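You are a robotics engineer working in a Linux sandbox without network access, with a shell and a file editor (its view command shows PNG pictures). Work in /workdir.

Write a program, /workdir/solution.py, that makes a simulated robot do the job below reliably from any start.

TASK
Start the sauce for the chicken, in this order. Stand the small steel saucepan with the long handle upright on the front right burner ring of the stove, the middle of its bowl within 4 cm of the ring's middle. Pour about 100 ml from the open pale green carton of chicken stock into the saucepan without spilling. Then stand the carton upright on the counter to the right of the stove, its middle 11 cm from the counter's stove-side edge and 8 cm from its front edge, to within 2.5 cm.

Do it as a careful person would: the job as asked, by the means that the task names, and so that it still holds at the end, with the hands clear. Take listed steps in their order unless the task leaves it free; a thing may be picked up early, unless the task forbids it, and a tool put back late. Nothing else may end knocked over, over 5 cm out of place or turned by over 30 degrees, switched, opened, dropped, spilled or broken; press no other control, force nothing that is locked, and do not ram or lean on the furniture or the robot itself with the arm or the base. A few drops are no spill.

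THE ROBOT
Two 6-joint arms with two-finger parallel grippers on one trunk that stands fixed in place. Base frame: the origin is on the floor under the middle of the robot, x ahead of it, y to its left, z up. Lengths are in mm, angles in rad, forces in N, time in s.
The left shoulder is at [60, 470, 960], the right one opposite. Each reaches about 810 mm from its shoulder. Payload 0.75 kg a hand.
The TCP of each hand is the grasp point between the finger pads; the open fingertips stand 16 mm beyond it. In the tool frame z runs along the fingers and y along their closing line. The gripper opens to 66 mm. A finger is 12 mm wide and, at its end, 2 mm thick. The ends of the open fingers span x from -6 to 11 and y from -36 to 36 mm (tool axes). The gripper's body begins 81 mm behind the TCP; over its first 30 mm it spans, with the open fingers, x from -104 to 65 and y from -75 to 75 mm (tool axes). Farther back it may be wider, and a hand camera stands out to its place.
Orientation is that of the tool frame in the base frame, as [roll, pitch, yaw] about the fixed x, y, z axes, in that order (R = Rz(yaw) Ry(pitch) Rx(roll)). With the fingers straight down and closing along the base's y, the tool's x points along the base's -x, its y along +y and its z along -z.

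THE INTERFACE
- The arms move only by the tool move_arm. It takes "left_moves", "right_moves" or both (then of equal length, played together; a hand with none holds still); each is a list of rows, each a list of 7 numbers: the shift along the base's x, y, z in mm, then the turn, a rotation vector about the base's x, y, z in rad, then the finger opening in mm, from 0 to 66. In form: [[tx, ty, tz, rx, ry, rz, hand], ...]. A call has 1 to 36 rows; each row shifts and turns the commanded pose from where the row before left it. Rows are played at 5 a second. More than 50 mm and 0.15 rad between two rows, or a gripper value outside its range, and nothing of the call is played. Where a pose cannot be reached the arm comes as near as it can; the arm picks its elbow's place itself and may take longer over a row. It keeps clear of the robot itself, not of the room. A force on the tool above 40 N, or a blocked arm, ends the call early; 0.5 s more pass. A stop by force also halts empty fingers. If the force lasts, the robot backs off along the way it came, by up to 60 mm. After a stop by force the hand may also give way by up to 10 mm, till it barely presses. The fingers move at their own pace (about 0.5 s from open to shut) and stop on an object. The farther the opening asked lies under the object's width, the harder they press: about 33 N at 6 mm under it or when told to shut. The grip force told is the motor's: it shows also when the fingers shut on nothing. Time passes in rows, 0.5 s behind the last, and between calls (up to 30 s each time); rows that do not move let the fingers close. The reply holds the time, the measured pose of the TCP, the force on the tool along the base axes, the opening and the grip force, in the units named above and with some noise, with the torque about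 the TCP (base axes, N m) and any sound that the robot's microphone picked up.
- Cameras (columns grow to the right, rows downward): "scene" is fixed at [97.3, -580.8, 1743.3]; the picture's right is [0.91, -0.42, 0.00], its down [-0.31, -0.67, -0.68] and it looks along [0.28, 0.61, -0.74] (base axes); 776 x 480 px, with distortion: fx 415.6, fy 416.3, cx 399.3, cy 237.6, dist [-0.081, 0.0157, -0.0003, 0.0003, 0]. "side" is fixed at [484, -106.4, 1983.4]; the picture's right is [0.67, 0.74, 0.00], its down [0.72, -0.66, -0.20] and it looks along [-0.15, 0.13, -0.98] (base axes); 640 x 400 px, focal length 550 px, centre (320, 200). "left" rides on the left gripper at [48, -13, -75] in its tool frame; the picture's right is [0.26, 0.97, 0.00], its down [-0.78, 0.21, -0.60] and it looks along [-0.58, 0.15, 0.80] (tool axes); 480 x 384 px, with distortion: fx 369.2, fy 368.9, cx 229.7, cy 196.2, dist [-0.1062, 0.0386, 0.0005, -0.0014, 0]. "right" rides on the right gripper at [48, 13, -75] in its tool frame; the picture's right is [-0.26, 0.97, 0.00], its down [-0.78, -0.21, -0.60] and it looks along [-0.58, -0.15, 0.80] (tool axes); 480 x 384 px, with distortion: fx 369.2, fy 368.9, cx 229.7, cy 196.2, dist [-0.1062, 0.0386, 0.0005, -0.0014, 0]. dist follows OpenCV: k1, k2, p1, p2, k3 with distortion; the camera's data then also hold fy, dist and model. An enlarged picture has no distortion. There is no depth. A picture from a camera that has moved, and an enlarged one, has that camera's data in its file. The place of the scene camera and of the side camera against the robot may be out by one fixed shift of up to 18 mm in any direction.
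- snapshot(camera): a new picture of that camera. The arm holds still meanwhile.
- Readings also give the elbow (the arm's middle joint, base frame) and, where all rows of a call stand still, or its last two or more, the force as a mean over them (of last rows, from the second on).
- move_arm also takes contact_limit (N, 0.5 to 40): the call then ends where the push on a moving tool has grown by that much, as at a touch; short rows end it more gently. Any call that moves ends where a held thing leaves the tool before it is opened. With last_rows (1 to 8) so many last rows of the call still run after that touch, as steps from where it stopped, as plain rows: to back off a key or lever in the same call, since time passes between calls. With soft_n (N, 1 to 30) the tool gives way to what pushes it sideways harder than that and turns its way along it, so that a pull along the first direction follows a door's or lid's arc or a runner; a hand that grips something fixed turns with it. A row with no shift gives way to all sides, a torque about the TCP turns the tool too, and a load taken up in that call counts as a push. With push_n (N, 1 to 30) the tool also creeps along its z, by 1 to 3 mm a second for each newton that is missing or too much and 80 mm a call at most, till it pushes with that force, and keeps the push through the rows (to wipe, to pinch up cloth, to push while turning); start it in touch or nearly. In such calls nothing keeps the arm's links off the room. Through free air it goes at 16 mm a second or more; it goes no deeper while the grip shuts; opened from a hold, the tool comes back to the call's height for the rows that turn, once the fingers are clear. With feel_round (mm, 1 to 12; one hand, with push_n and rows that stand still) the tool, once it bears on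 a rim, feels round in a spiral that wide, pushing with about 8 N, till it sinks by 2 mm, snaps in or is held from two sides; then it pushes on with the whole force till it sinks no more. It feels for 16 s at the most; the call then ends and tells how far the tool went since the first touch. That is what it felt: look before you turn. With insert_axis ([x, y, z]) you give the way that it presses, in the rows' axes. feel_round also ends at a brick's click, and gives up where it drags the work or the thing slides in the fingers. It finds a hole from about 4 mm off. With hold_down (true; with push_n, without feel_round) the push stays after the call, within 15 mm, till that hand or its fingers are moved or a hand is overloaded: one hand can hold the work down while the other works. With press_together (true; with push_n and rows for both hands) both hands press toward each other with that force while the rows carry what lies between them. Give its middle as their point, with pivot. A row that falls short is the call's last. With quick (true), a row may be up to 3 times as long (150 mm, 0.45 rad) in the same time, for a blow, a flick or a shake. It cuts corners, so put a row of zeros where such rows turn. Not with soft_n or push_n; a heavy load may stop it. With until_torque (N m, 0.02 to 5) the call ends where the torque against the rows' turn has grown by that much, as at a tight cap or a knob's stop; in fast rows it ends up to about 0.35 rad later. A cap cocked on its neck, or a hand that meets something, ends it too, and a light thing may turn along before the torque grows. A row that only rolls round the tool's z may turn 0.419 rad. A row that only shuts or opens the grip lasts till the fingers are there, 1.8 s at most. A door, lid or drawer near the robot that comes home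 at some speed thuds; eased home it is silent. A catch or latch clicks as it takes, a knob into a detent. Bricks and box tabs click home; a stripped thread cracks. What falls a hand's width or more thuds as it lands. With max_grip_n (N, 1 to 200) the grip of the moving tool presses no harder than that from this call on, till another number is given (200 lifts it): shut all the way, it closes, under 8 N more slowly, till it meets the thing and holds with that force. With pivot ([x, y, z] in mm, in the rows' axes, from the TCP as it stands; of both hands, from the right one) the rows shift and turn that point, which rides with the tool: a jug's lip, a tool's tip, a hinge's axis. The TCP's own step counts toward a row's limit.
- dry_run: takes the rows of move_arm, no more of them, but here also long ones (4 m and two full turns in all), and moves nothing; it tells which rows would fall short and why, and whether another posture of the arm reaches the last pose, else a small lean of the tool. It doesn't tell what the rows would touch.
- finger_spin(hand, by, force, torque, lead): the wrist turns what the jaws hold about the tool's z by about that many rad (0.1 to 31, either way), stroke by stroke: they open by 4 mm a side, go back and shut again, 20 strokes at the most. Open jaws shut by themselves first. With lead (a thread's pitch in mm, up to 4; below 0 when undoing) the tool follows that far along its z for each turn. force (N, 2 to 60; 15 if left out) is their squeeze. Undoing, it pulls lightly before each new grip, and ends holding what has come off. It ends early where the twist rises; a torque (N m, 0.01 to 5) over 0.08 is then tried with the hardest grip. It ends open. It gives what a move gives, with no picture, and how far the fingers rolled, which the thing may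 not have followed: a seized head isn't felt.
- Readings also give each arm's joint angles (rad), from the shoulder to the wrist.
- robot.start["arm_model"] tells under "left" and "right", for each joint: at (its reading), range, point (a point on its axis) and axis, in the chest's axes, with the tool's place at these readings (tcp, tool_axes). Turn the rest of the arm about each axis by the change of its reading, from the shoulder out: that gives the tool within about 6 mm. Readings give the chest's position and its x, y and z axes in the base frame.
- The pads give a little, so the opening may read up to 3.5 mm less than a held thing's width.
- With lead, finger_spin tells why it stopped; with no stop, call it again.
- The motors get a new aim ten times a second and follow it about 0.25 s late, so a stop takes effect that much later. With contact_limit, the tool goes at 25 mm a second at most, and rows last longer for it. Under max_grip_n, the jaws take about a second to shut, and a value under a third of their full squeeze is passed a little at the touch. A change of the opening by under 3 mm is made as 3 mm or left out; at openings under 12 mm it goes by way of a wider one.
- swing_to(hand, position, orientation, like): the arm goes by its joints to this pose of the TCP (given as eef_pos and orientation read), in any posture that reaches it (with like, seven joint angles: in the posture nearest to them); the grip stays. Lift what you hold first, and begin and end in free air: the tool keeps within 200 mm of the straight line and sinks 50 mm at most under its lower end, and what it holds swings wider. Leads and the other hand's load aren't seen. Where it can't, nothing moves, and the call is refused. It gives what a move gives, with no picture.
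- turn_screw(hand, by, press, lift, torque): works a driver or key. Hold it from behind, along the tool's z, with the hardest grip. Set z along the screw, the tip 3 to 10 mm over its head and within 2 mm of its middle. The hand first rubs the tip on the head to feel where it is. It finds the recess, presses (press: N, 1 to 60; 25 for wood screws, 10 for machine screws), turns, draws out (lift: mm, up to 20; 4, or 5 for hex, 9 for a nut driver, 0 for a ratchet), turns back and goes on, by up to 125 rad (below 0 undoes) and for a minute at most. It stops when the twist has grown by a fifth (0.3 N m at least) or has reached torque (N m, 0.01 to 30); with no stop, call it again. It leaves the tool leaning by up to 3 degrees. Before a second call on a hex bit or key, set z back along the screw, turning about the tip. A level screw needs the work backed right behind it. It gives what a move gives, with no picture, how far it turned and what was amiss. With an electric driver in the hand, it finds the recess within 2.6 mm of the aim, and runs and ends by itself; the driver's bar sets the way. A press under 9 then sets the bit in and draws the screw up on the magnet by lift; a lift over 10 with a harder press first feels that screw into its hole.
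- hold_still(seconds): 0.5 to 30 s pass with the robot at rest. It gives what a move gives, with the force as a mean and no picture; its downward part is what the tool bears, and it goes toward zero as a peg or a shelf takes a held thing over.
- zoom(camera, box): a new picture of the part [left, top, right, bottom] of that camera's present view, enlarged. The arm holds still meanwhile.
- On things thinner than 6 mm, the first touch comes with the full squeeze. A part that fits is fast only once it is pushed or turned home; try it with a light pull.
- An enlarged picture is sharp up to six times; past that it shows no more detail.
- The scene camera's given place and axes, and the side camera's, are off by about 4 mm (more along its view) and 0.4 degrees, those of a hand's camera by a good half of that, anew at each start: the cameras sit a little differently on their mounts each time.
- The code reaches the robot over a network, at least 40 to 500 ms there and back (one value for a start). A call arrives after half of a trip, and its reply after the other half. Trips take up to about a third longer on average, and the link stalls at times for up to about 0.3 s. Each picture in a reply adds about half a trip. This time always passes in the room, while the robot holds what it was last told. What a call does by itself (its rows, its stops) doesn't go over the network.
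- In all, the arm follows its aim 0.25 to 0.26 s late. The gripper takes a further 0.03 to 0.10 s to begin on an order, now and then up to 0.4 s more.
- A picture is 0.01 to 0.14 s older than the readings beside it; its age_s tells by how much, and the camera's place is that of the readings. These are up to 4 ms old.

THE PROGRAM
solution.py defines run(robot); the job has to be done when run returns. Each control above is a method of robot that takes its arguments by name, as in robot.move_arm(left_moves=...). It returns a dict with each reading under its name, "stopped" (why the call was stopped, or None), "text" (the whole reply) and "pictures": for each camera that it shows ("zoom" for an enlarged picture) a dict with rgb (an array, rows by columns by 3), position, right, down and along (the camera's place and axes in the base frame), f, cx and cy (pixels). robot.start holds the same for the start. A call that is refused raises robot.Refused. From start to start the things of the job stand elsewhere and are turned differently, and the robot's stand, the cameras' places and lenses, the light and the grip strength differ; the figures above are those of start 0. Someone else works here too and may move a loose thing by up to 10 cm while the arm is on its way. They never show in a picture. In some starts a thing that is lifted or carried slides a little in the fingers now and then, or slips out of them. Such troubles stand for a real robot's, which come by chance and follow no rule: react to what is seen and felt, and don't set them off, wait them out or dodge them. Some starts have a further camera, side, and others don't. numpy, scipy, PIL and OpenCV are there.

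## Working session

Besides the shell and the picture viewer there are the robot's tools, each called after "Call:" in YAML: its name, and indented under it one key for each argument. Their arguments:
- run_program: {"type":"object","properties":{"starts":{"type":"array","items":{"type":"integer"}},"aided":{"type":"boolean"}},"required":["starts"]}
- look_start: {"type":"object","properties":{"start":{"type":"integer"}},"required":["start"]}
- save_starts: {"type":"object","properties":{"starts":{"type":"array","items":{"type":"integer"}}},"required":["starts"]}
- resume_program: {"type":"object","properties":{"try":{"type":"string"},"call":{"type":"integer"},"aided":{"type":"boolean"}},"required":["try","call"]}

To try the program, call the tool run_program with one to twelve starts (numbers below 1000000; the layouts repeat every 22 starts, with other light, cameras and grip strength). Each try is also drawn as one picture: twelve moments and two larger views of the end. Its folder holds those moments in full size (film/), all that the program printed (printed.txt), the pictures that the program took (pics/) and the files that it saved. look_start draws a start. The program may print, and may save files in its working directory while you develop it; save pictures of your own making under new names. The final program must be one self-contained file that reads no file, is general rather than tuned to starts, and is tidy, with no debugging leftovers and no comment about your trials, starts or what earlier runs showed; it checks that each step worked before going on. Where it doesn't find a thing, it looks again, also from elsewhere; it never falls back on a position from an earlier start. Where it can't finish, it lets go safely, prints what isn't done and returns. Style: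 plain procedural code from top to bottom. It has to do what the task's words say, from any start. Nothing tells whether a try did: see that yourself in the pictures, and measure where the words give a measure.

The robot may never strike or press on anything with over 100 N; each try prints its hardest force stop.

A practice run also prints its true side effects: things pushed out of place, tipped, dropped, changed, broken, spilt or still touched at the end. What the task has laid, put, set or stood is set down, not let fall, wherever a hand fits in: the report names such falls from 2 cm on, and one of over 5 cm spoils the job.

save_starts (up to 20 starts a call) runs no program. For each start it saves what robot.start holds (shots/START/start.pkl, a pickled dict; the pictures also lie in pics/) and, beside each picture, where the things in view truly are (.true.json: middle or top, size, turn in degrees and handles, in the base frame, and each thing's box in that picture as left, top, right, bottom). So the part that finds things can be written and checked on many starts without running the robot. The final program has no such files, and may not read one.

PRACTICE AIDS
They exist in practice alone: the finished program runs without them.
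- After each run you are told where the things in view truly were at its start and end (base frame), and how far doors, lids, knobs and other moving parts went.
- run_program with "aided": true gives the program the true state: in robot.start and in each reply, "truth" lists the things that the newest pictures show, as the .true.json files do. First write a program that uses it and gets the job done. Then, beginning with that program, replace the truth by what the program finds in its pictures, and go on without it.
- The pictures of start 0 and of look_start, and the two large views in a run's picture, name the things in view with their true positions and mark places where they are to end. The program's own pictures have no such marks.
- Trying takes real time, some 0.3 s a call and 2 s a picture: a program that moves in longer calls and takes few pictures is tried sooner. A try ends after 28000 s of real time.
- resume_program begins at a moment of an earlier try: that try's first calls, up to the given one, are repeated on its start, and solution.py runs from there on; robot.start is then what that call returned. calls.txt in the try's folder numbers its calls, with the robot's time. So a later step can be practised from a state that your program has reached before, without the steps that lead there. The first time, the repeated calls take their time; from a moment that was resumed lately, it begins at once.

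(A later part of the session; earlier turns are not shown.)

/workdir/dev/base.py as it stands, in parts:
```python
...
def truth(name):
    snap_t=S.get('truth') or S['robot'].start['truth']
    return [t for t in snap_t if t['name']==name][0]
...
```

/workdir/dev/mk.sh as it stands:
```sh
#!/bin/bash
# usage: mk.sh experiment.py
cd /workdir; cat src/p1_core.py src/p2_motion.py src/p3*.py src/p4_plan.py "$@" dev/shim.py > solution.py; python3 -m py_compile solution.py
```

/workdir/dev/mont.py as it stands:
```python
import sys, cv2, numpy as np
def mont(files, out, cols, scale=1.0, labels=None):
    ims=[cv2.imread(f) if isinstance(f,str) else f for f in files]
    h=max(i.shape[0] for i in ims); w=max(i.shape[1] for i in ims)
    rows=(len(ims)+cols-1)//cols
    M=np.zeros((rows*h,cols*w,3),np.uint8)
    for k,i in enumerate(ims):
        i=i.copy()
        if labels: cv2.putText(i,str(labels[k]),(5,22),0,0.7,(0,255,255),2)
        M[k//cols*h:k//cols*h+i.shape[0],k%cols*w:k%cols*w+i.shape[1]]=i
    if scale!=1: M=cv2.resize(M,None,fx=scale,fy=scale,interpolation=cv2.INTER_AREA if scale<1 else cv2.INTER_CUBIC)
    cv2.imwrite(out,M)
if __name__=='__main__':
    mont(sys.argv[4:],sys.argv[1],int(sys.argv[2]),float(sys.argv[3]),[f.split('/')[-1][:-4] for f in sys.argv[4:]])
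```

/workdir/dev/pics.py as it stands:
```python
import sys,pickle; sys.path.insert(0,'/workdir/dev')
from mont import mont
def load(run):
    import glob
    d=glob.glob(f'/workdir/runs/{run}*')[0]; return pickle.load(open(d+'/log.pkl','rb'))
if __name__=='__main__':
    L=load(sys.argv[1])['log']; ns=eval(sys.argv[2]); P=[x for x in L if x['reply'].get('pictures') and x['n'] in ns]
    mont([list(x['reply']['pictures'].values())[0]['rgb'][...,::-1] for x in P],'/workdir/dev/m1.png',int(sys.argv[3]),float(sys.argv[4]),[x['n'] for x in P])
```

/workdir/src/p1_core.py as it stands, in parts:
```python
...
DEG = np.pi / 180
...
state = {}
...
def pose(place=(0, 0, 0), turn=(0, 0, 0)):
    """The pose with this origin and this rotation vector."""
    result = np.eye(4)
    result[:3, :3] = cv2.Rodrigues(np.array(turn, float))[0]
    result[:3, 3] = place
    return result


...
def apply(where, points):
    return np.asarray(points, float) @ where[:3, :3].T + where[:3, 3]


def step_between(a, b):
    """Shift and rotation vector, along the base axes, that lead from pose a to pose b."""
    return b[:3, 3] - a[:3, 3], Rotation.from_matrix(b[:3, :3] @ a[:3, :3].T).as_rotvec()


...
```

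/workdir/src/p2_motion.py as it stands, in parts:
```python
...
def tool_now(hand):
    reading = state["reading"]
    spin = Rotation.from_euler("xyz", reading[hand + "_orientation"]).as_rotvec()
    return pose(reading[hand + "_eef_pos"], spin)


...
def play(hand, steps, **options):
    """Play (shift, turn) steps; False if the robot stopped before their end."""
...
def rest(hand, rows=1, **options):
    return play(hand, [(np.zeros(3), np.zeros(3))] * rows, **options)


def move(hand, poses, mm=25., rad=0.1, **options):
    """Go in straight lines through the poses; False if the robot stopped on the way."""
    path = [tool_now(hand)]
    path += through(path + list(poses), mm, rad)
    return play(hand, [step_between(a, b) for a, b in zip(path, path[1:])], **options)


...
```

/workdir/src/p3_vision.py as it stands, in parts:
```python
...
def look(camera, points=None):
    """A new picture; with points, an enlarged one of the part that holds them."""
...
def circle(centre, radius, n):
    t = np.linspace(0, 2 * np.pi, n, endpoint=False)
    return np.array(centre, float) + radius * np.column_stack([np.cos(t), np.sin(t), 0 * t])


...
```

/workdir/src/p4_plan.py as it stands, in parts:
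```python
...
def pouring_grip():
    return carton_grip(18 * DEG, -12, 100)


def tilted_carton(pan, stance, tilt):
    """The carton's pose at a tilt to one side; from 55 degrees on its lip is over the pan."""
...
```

View /workdir/dev/m1.png

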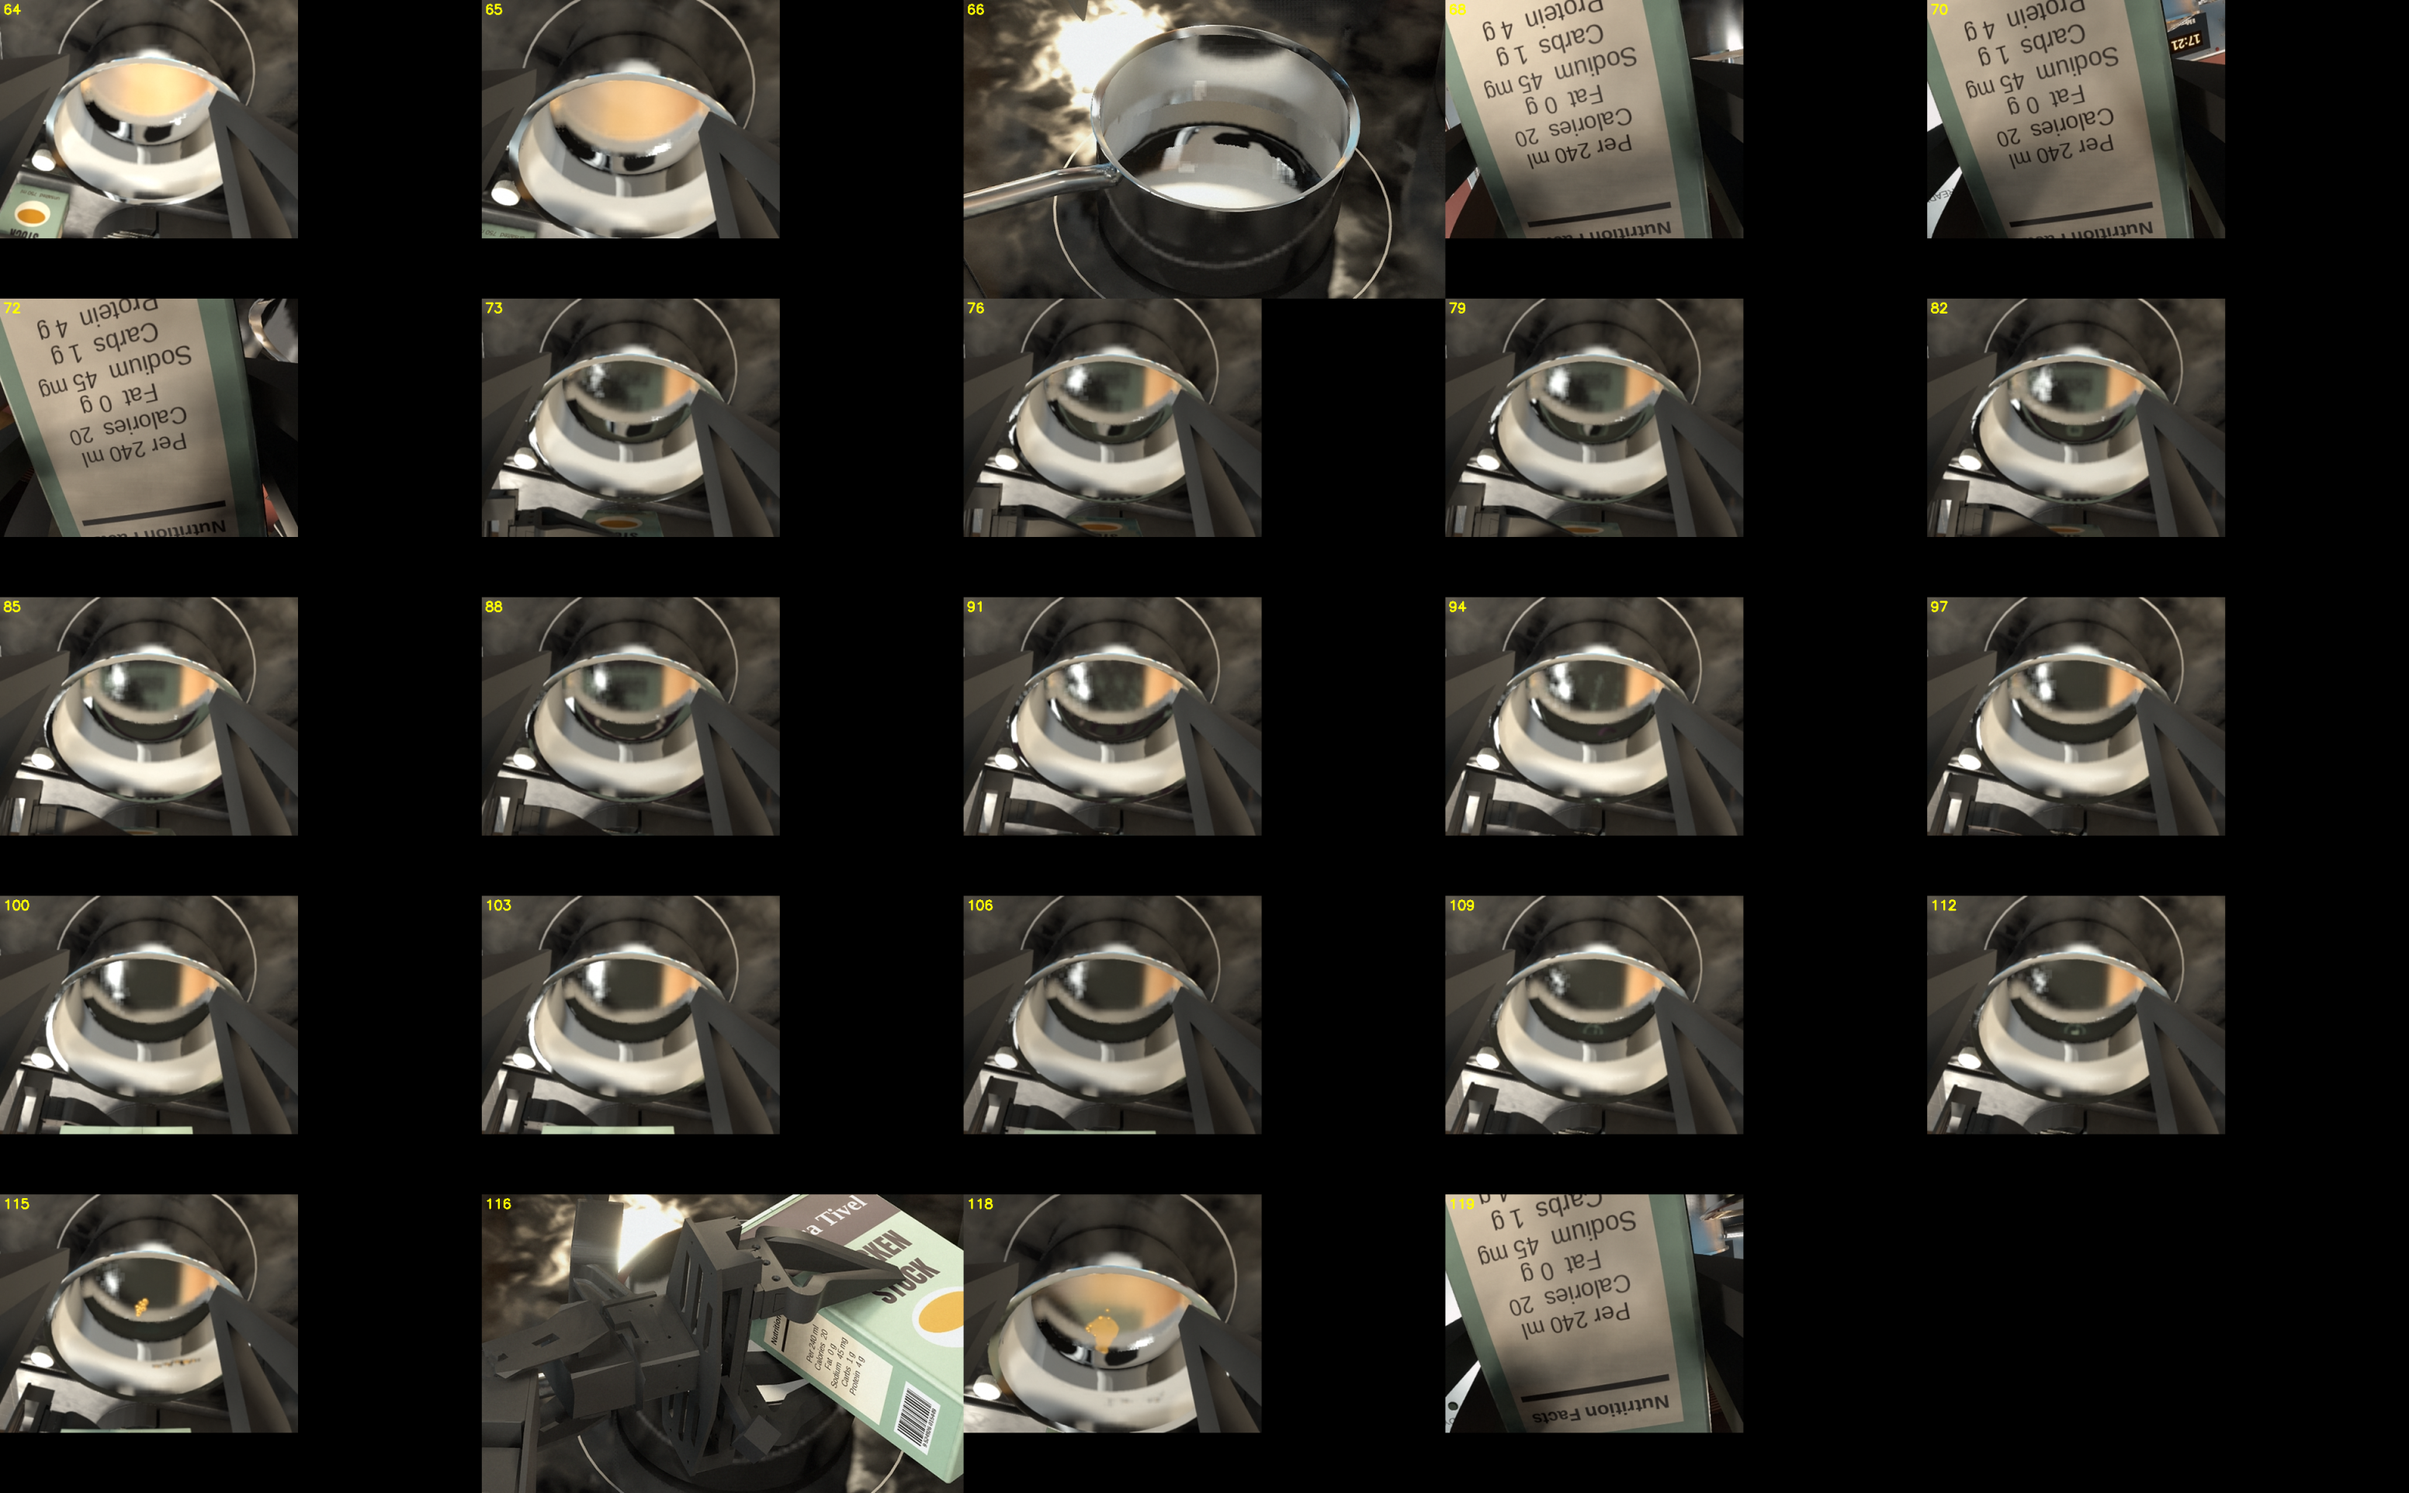

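```bash
cd /workdir && python3 dev/pics.py 008 '[115,118]' 2 2
```

```text
(no output)
```

View /workdir/dev/m1.png

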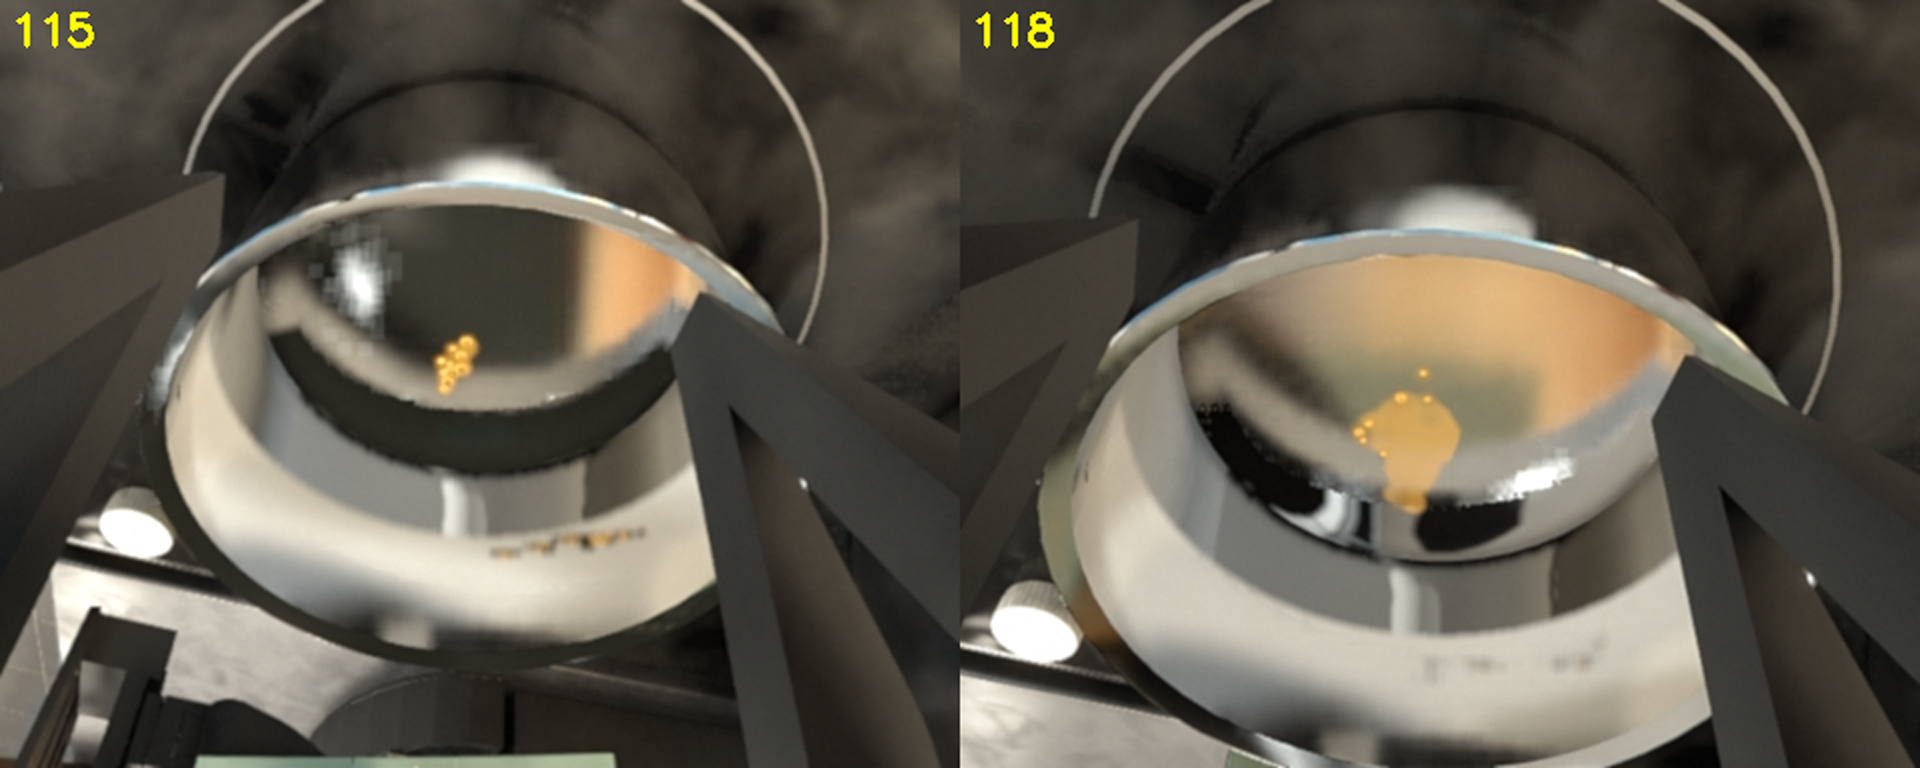

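```bash
cd /workdir && ls runs/008_start0 && tail -8 runs/008_start0/calls.txt | cut -c1-150; cat > dev/e6.py <<'EOF'
def tag(t): state['tag']=t
def run(robot):
    state.update(pickle.load(open('/workdir/runs/008_start0/st.pkl','rb'))); state['robot']=robot; robot.start={**robot.start,'pictures':pickle.load(open('/workdir/runs/008_start0/log.pkl','rb'))['start']['pictures']}
    rest('right')
    h='right'; pan=state['pan']; stance=state['stance']; G2=pouring_grip()
    T=tool_now('left'); c=apply(T@state['mount']['left'],(0,0,0)); ax=(T@state['mount']['left'])[:3,0]
    move('left',[pose(c,-ax*0.17)@pose(-c)@T])
    inside=apply(pan,np.vstack([circle((0,0,0),80,12),circle((0,0,20),80,12)]))
    for t in (88,89,90,91,92,93,94,95,96,97,98,100,103):
        T=tilted_carton(pan,stance,t*DEG)@G2; P=tilted_carton(pan,stance,(t-1 if t<99 else 98 if t==100 else 100)*DEG)@G2
        if t==88: move(h,[T])
        else: play(h,[step_between(P,T)])
        for k in range(3):
            tag(f't{t}'); look('left'); rest(h,8)
        look('left',inside); 
        R=(tool_now(h)@np.linalg.inv(G2))[:3,2]
        print(t,robot.n,state['reading']['t'],round(np.arccos(R[2])/DEG,2),robot.truth['stock carton']['tilt'],robot.truth['stock carton']['foot_top_z'],state['reading'][h+'_wrist_force'],state['reading'][h+'_torque'])
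EOF
dev/mk.sh dev/e6.py
```

```text
calls.txt
film
film.png
log.pkl
pics
printed.txt
solution.py
st.pkl
112 155.7 s snapshot
113 157.2 s move_arm
114 158.9 s move_arm
115 159.2 s snapshot
116 159.6 s zoom
117 164.1 s move_arm
118 164.3 s zoom
119 164.7 s snapshot
```

Call:
resume_program:
  try: "008_start0"
  call: 112
  aided: true

```text
start 0: the program ran to its end; ended at 282 s after 106 calls; force stops 0; side effects: stock tipped; stock is still touched; picture: runs/009_start0/film.png
truly, at the start (base frame, mm): small saucepan middle [491.0, 181.0, 962.0], turned -87.0 degrees; front right burner top [510.0, 100.0, 912.0], turned -90.0 degrees; stock carton middle [462.0, -131.0, 1002.0], turned -90.0 degrees; kitchen counter middle [706.0, -1200.0, 949.0], turned -90.0 degrees; chicken breast middle [346.0, -514.0, 935.0]; chicken breast middle [342.0, -383.0, 929.0]; baking sheet middle [419.0, -524.0, 932.0], turned -72.0 degrees; chicken breast middle [455.0, -445.0, 935.0]; grinder head middle [573.0, -427.0, 1051.0], turned to 0.0 degrees (shut 0.0, open 360.0); hot water knob middle [579.0, -348.0, 1173.0], turned to 0.0 degrees (shut 0.0, open 90.0); chicken breast middle [406.0, -657.0, 938.0]; chicken breast middle [501.0, -599.0, 936.0]; pepper grinder middle [573.0, -427.0, 975.0], turned -38.0 degrees; steel milk jug middle [552.0, -266.0, 998.0], turned -85.0 degrees; carton cap middle [400.0, -50.0, 918.0], turned -90.0 degrees; drip grid middle [567.0, -249.0, 955.0], turned -90.0 degrees
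truly, at the end (base frame, mm): small saucepan middle [424.0, 97.0, 962.0], turned -179.0 degrees; front right burner top [510.0, 100.0, 912.0], turned -90.0 degrees; stock carton middle [526.0, 1.0, 1091.0], turned -162.0 degrees; kitchen counter middle [706.0, -1200.0, 949.0], turned -90.0 degrees; coffee button middle [589.0, -149.0, 1132.0], slid to -0.0 (shut 0.0, open 2.0); espresso power button middle [589.0, -149.0, 1182.0], slid to -0.0 (shut 0.0, open 2.0); carton cap middle [400.0, -50.0, 918.0], turned -90.0 degrees; wooden spatula middle [714.0, 300.0, 1082.0], turned -90.0 degrees; upright spoon rest middle [690.0, 300.0, 999.0], turned -90.0 degrees; steel milk jug middle [552.0, -266.0, 998.0], turned -85.0 degrees; glass pot lid middle [775.0, 90.0, 1048.0], turned -90.0 degrees; drip grid middle [567.0, -249.0, 955.0], turned -90.0 degrees; steel pot middle [775.0, 90.0, 970.0], turned -70.0 degrees; drip tray middle [567.0, -249.0, 934.0], turned -90.0 degrees; hot water knob middle [579.0, -348.0, 1173.0], turned to 0.0 degrees (shut 0.0, open 90.0); espresso machine middle [770.0, -249.0, 1086.0], turned -90.0 degrees
truly, parts that move: grinder head turns from 0 (shut) to 360 (open) degrees: 0 at the start, 0 to 0 on the way, 0 at the end; hot water knob turns from 0 (shut) to 90 (open) degrees: 0 at the start, 0 to 0 on the way, 0 at the end; coffee button slides from 0 (shut) to 2 (open) mm: -0 at the start, -0 to -0 on the way, -0 at the end; espresso power button slides from 0 (shut) to 2 (open) mm: -0 at the start, -0 to -0 on the way, -0 at the end; baking drawer slides from 0 (shut) to 420 (open) mm: 0 at the start, 0 to 0 on the way, 0 at the end
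88 10 167.1 88.04 88 [1041.0, 1109.0] [-4.9, -10.7, -1.5] [0.1, 0.18, 0.11]
89 18 176.6 89.55 90 [1042.0, 1107.0] [-4.4, -7.9, -2.6] [0.13, 0.19, 0.16]
90 26 186.2 90.45 91 [1043.0, 1108.0] [-4.1, -6.9, -1.3] [0.11, 0.2, 0.15]
91 34 195.7 91.63 92 [1042.0, 1111.0] [-3.3, -8.6, -2.0] [0.1, 0.18, -0.02]
92 42 205.4 92.72 93 [1041.0, 1113.0] [0.2, -0.4, -1.5] [0.04, 0.09, 0.14]
93 50 215.0 93.99 94 [1040.0, 1116.0] [-0.3, -2.2, -1.9] [0.08, 0.19, 0.13]
94 58 224.5 94.6 95 [1038.0, 1117.0] [4.5, 10.9, -0.2] [0.09, 0.17, -0.27]
95 66 234.1 96.05 96 [1038.0, 1121.0] [-1.4, -4.8, -1.9] [0.1, 0.17, 0.09]
96 74 243.6 96.7 97 [1040.0, 1124.0] [-2.1, -3.9, -2.6] [0.05, 0.14, 0.01]
97 82 253.1 97.9 98 [1040.0, 1127.0] [-1.3, -2.7, -2.1] [0.05, 0.17, 0.11]
98 90 262.6 99.05 99 [1040.0, 1131.0] [-2.1, -3.9, -1.4] [0.04, 0.14, 0.09]
100 98 272.1 100.95 101 [1038.0, 1135.0] [0.7, 2.6, -0.5] [0.06, 0.1, -0.3]
103 106 281.6 104.17 104 [1038.0, 1144.0] [-1.9, -4.6, -2.6] [0.07, 0.18, -0.02]
```

```bash
cd /workdir && python3 dev/pics.py 009 '[3+8*k+j for k in range(0,6) for j in (0,2,4,6)]' 4 0.9
```

```text
Traceback (most recent call last):
  File "/workdir/dev/pics.py", line 8, in <module>
    mont([list(x['reply']['pictures'].values())[0]['rgb'][...,::-1] for x in P],'/workdir/dev/m1.png',int(sys.argv[3]),float(sys.argv[4]),[x['n'] for x in P])
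    ~~~~^^^^^^^^^^^^^^^^^^^^^^^^^^^^^^^^^^^^^^^^^^^^^^^^^^^^^^^^^^^^^^^^^^^^^^^^^^^^^^^^^^^^^^^^^^^^^^^^^^^^^^^^^^^^^^^^^^^^^^^^^^^^^^^^^^^^^^^^^^^^^^^^^^^^^^
  File "/workdir/dev/mont.py", line 4, in mont
    h=max(i.shape[0] for i in ims); w=max(i.shape[1] for i in ims)
ValueError: max() iterable argument is empty
```

```bash
cd /workdir && python3 - <<'EOF'
import sys; sys.path.insert(0,'dev')
from pics import load
from mont import mont
L=load('009')['log']
P=[x for x in L if x['reply'].get('pictures')]
print([(x['n'],x['tag'],x['call']) for x in P[:9]])
mont([list(x['reply']['pictures'].values())[0]['rgb'][...,::-1] for x in P[:24]],'dev/m1.png',4,0.9,[f"{x['n']} {x['tag']}" for x in P])
mont([list(x['reply']['pictures'].values())[0]['rgb'][...,::-1] for x in P[24:]],'dev/m2.png',4,0.8,[f"{x['n']} {x['tag']}" for x in P[24:]])
EOF
```

```text
[(4, 't88', 'snapshot'), (6, 't88', 'snapshot'), (8, 't88', 'snapshot'), (10, 't88', 'zoom'), (12, 't89', 'snapshot'), (14, 't89', 'snapshot'), (16, 't89', 'snapshot'), (18, 't89', 'zoom'), (20, 't90', 'snapshot')]
```

View /workdir/dev/m1.png

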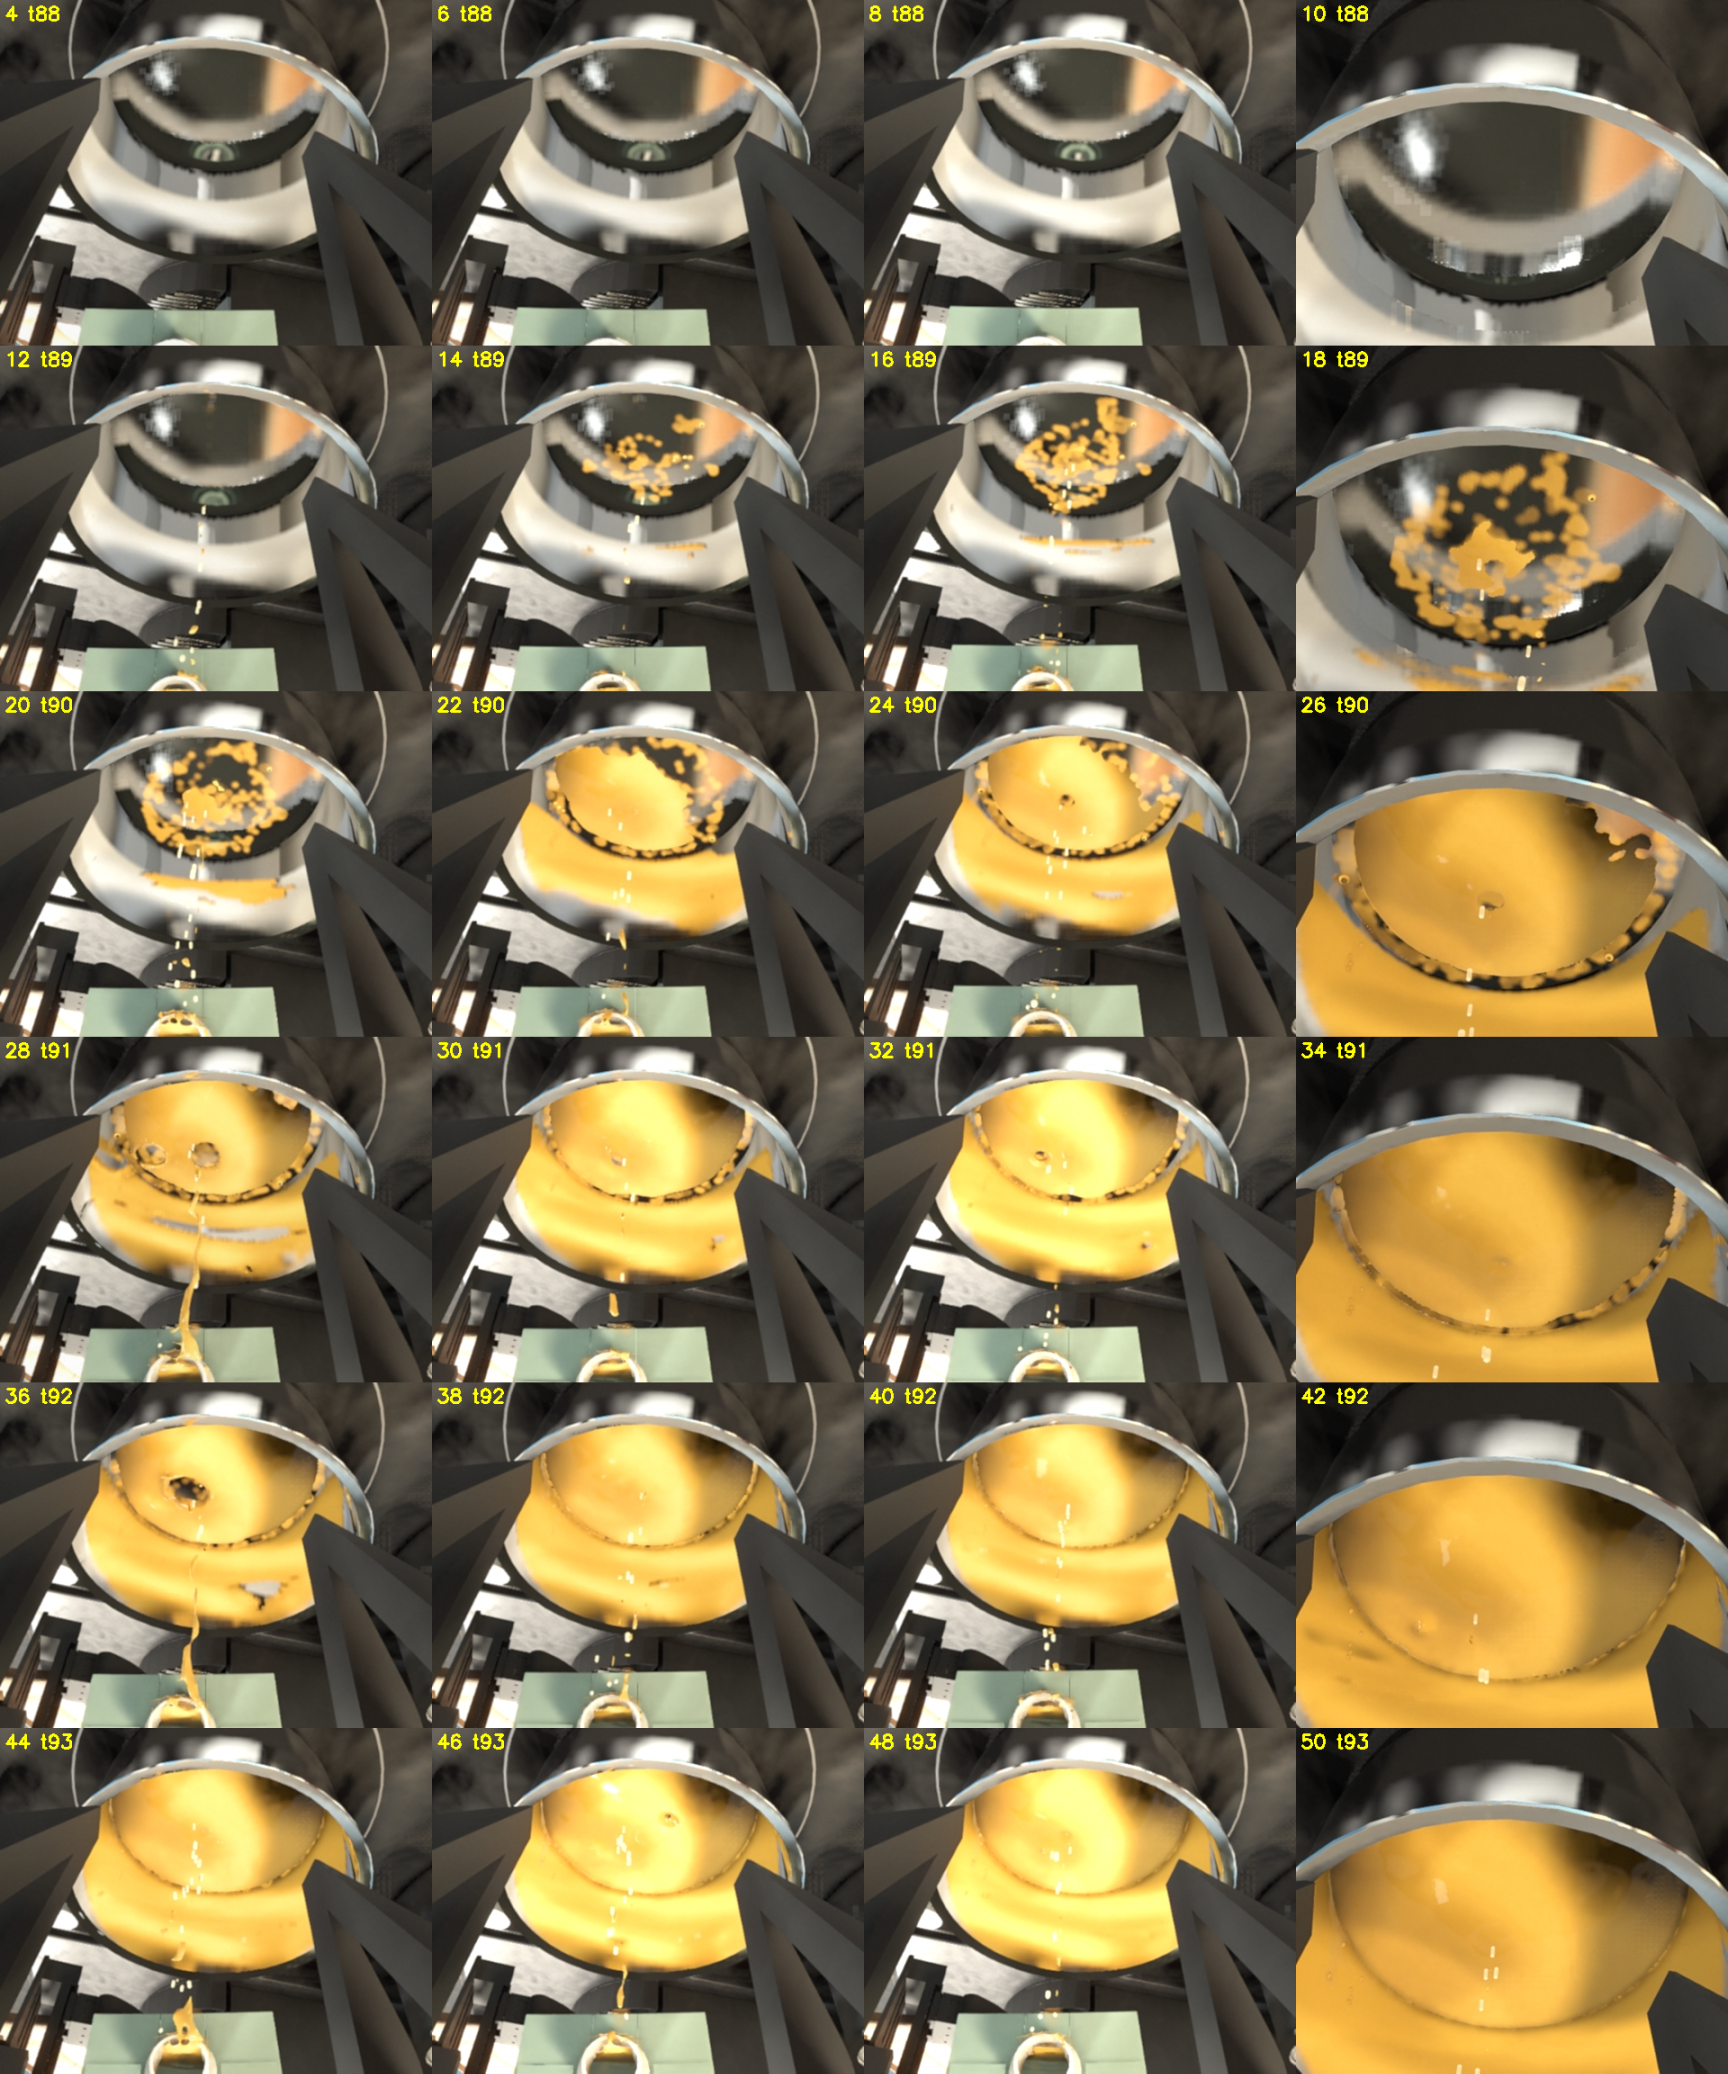

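View /workdir/dev/m2.png

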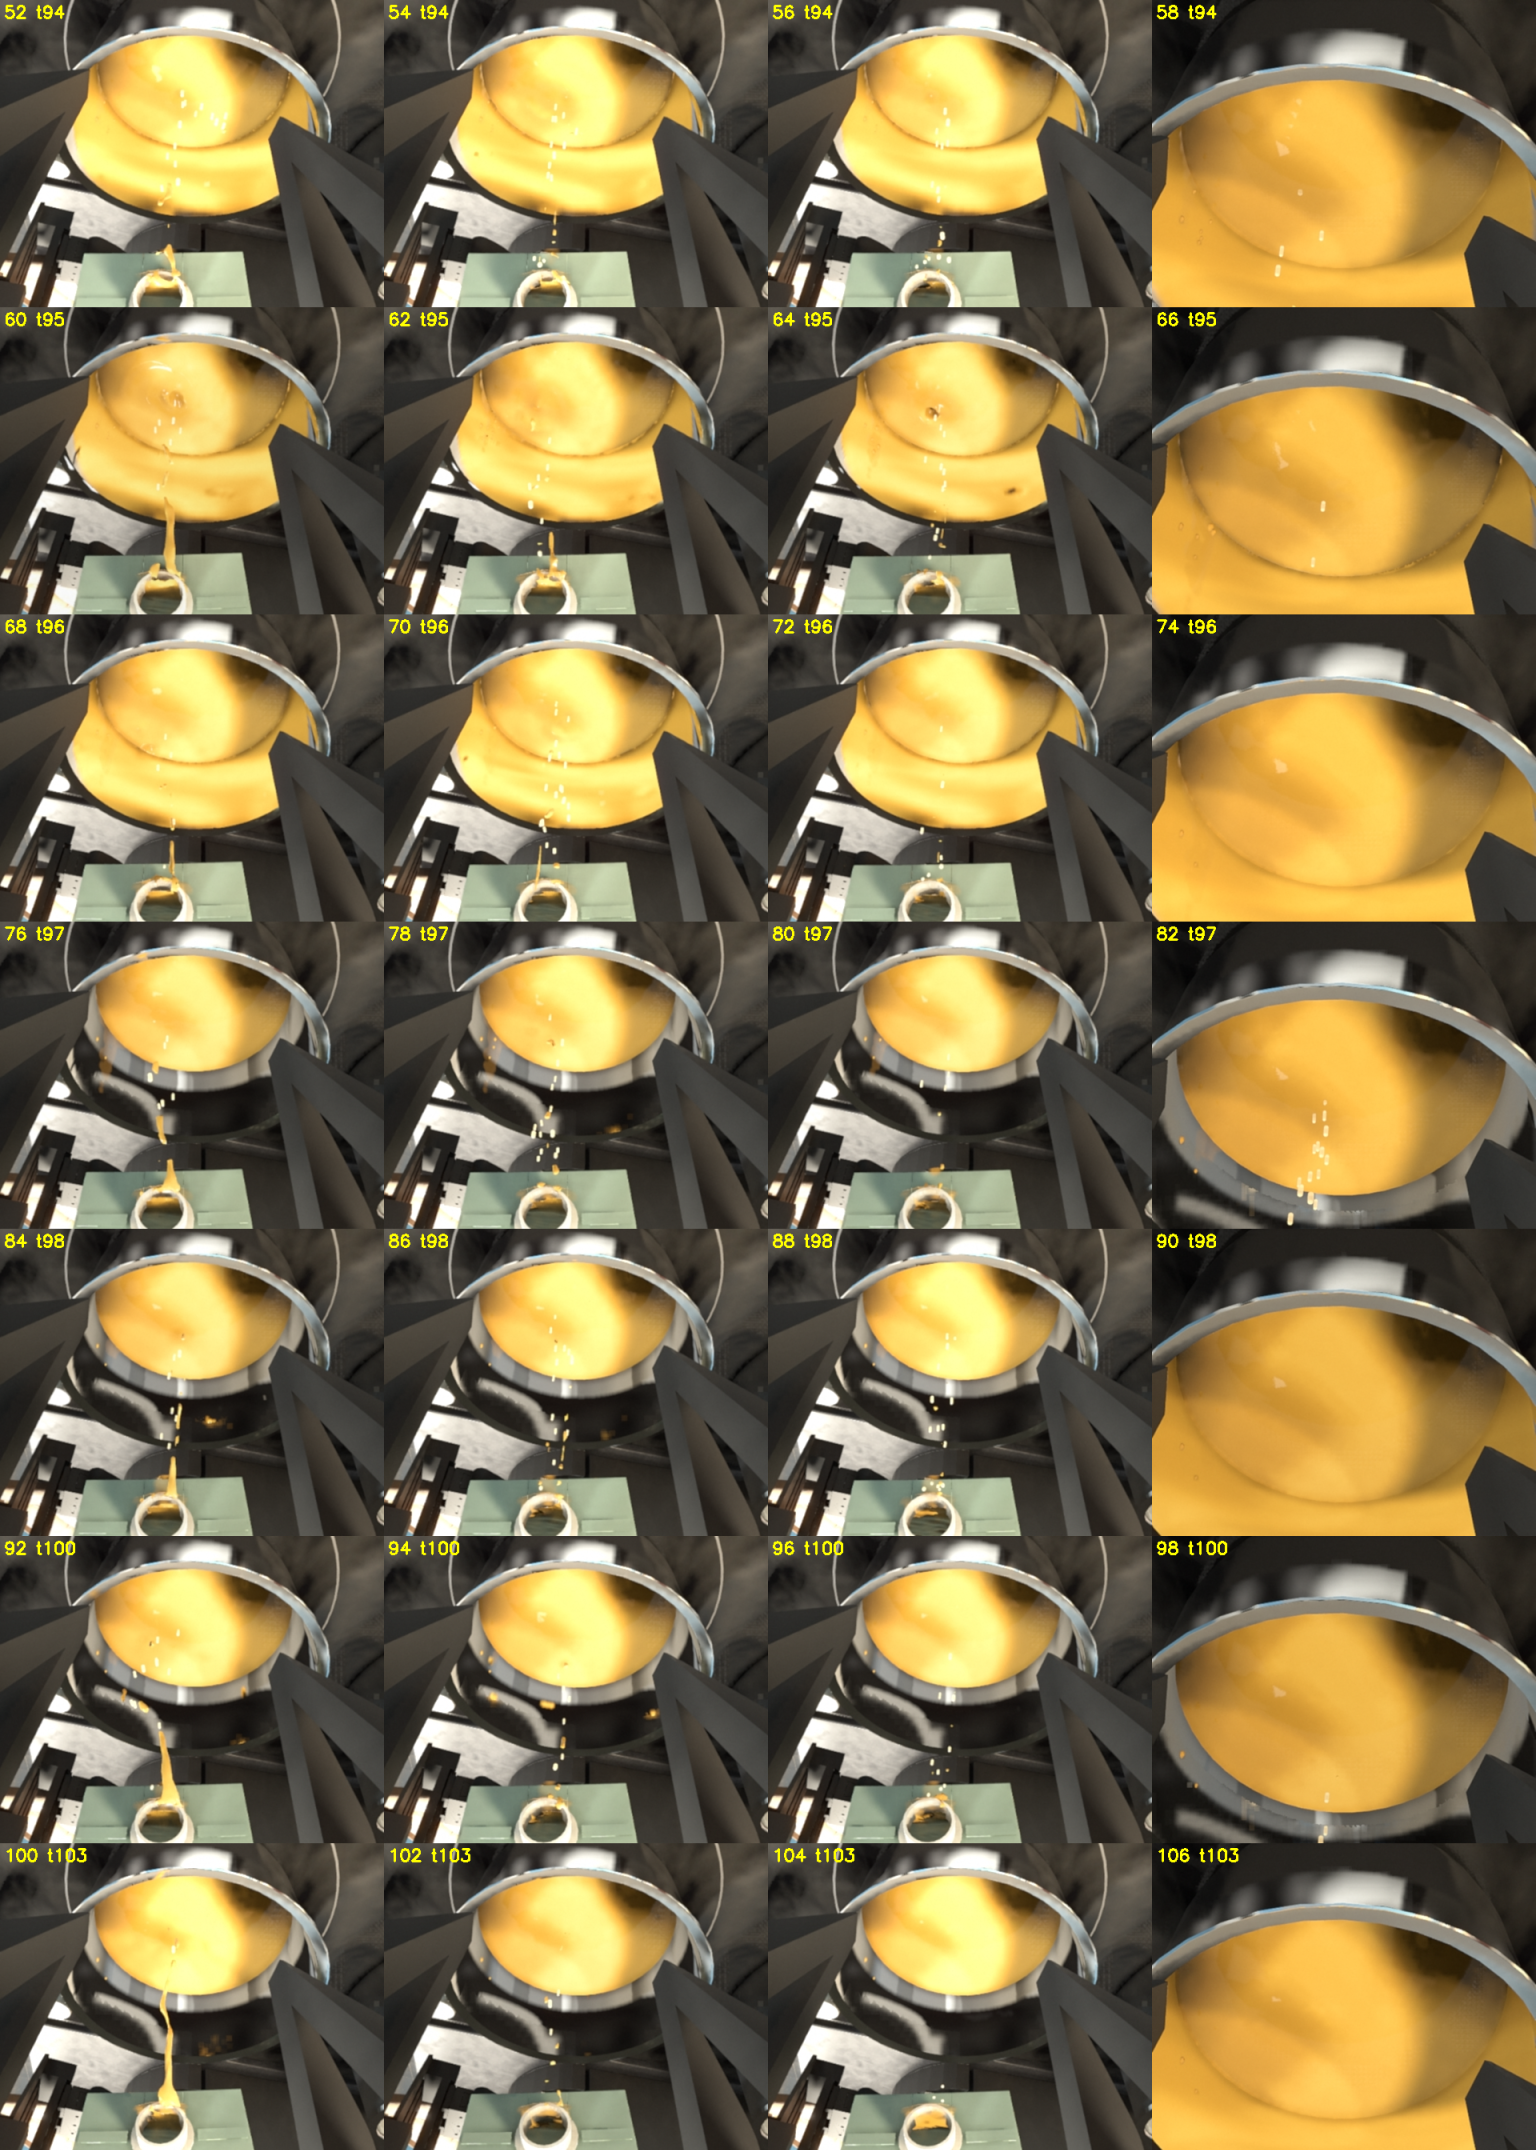

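```bash
cd /workdir
python3 - <<'EOF'
import sys; sys.path.insert(0,'dev')
from pics import load
from geo import *
from mont import mont
L=load('009')['log']; P={x['n']:list(x['reply']['pictures'].values())[0] for x in L if x['reply'].get('pictures')}
L8=load('008')['log']; P8={x['n']:list(x['reply']['pictures'].values())[0] for x in L8 if x['reply'].get('pictures')}
c=np.array([507,98.5,912.])
ims=[]
for p in (P[4],P[10],P[82],P8[66]):
    im=cv2.resize(p['rgb'],None,fx=2,fy=2,interpolation=cv2.INTER_CUBIC); q=dict(p,f=p['f']*2,fy=p.get('fy',p['f'])*2,cx=p['cx']*2,cy=p['cy']*2)
    print(p['position'],p['f'])
    ims.append(im[...,::-1])
mont(ims,'dev/m1.png',2,0.8)
EOF
```

```text
[ 465.1  218.6 1103.4] 369.2
[ 464.6  219.4 1104.3] 586.8
[ 462.5  220.7 1112.2] 606.2
[  97.3 -580.8 1743.3] 2982.1
```

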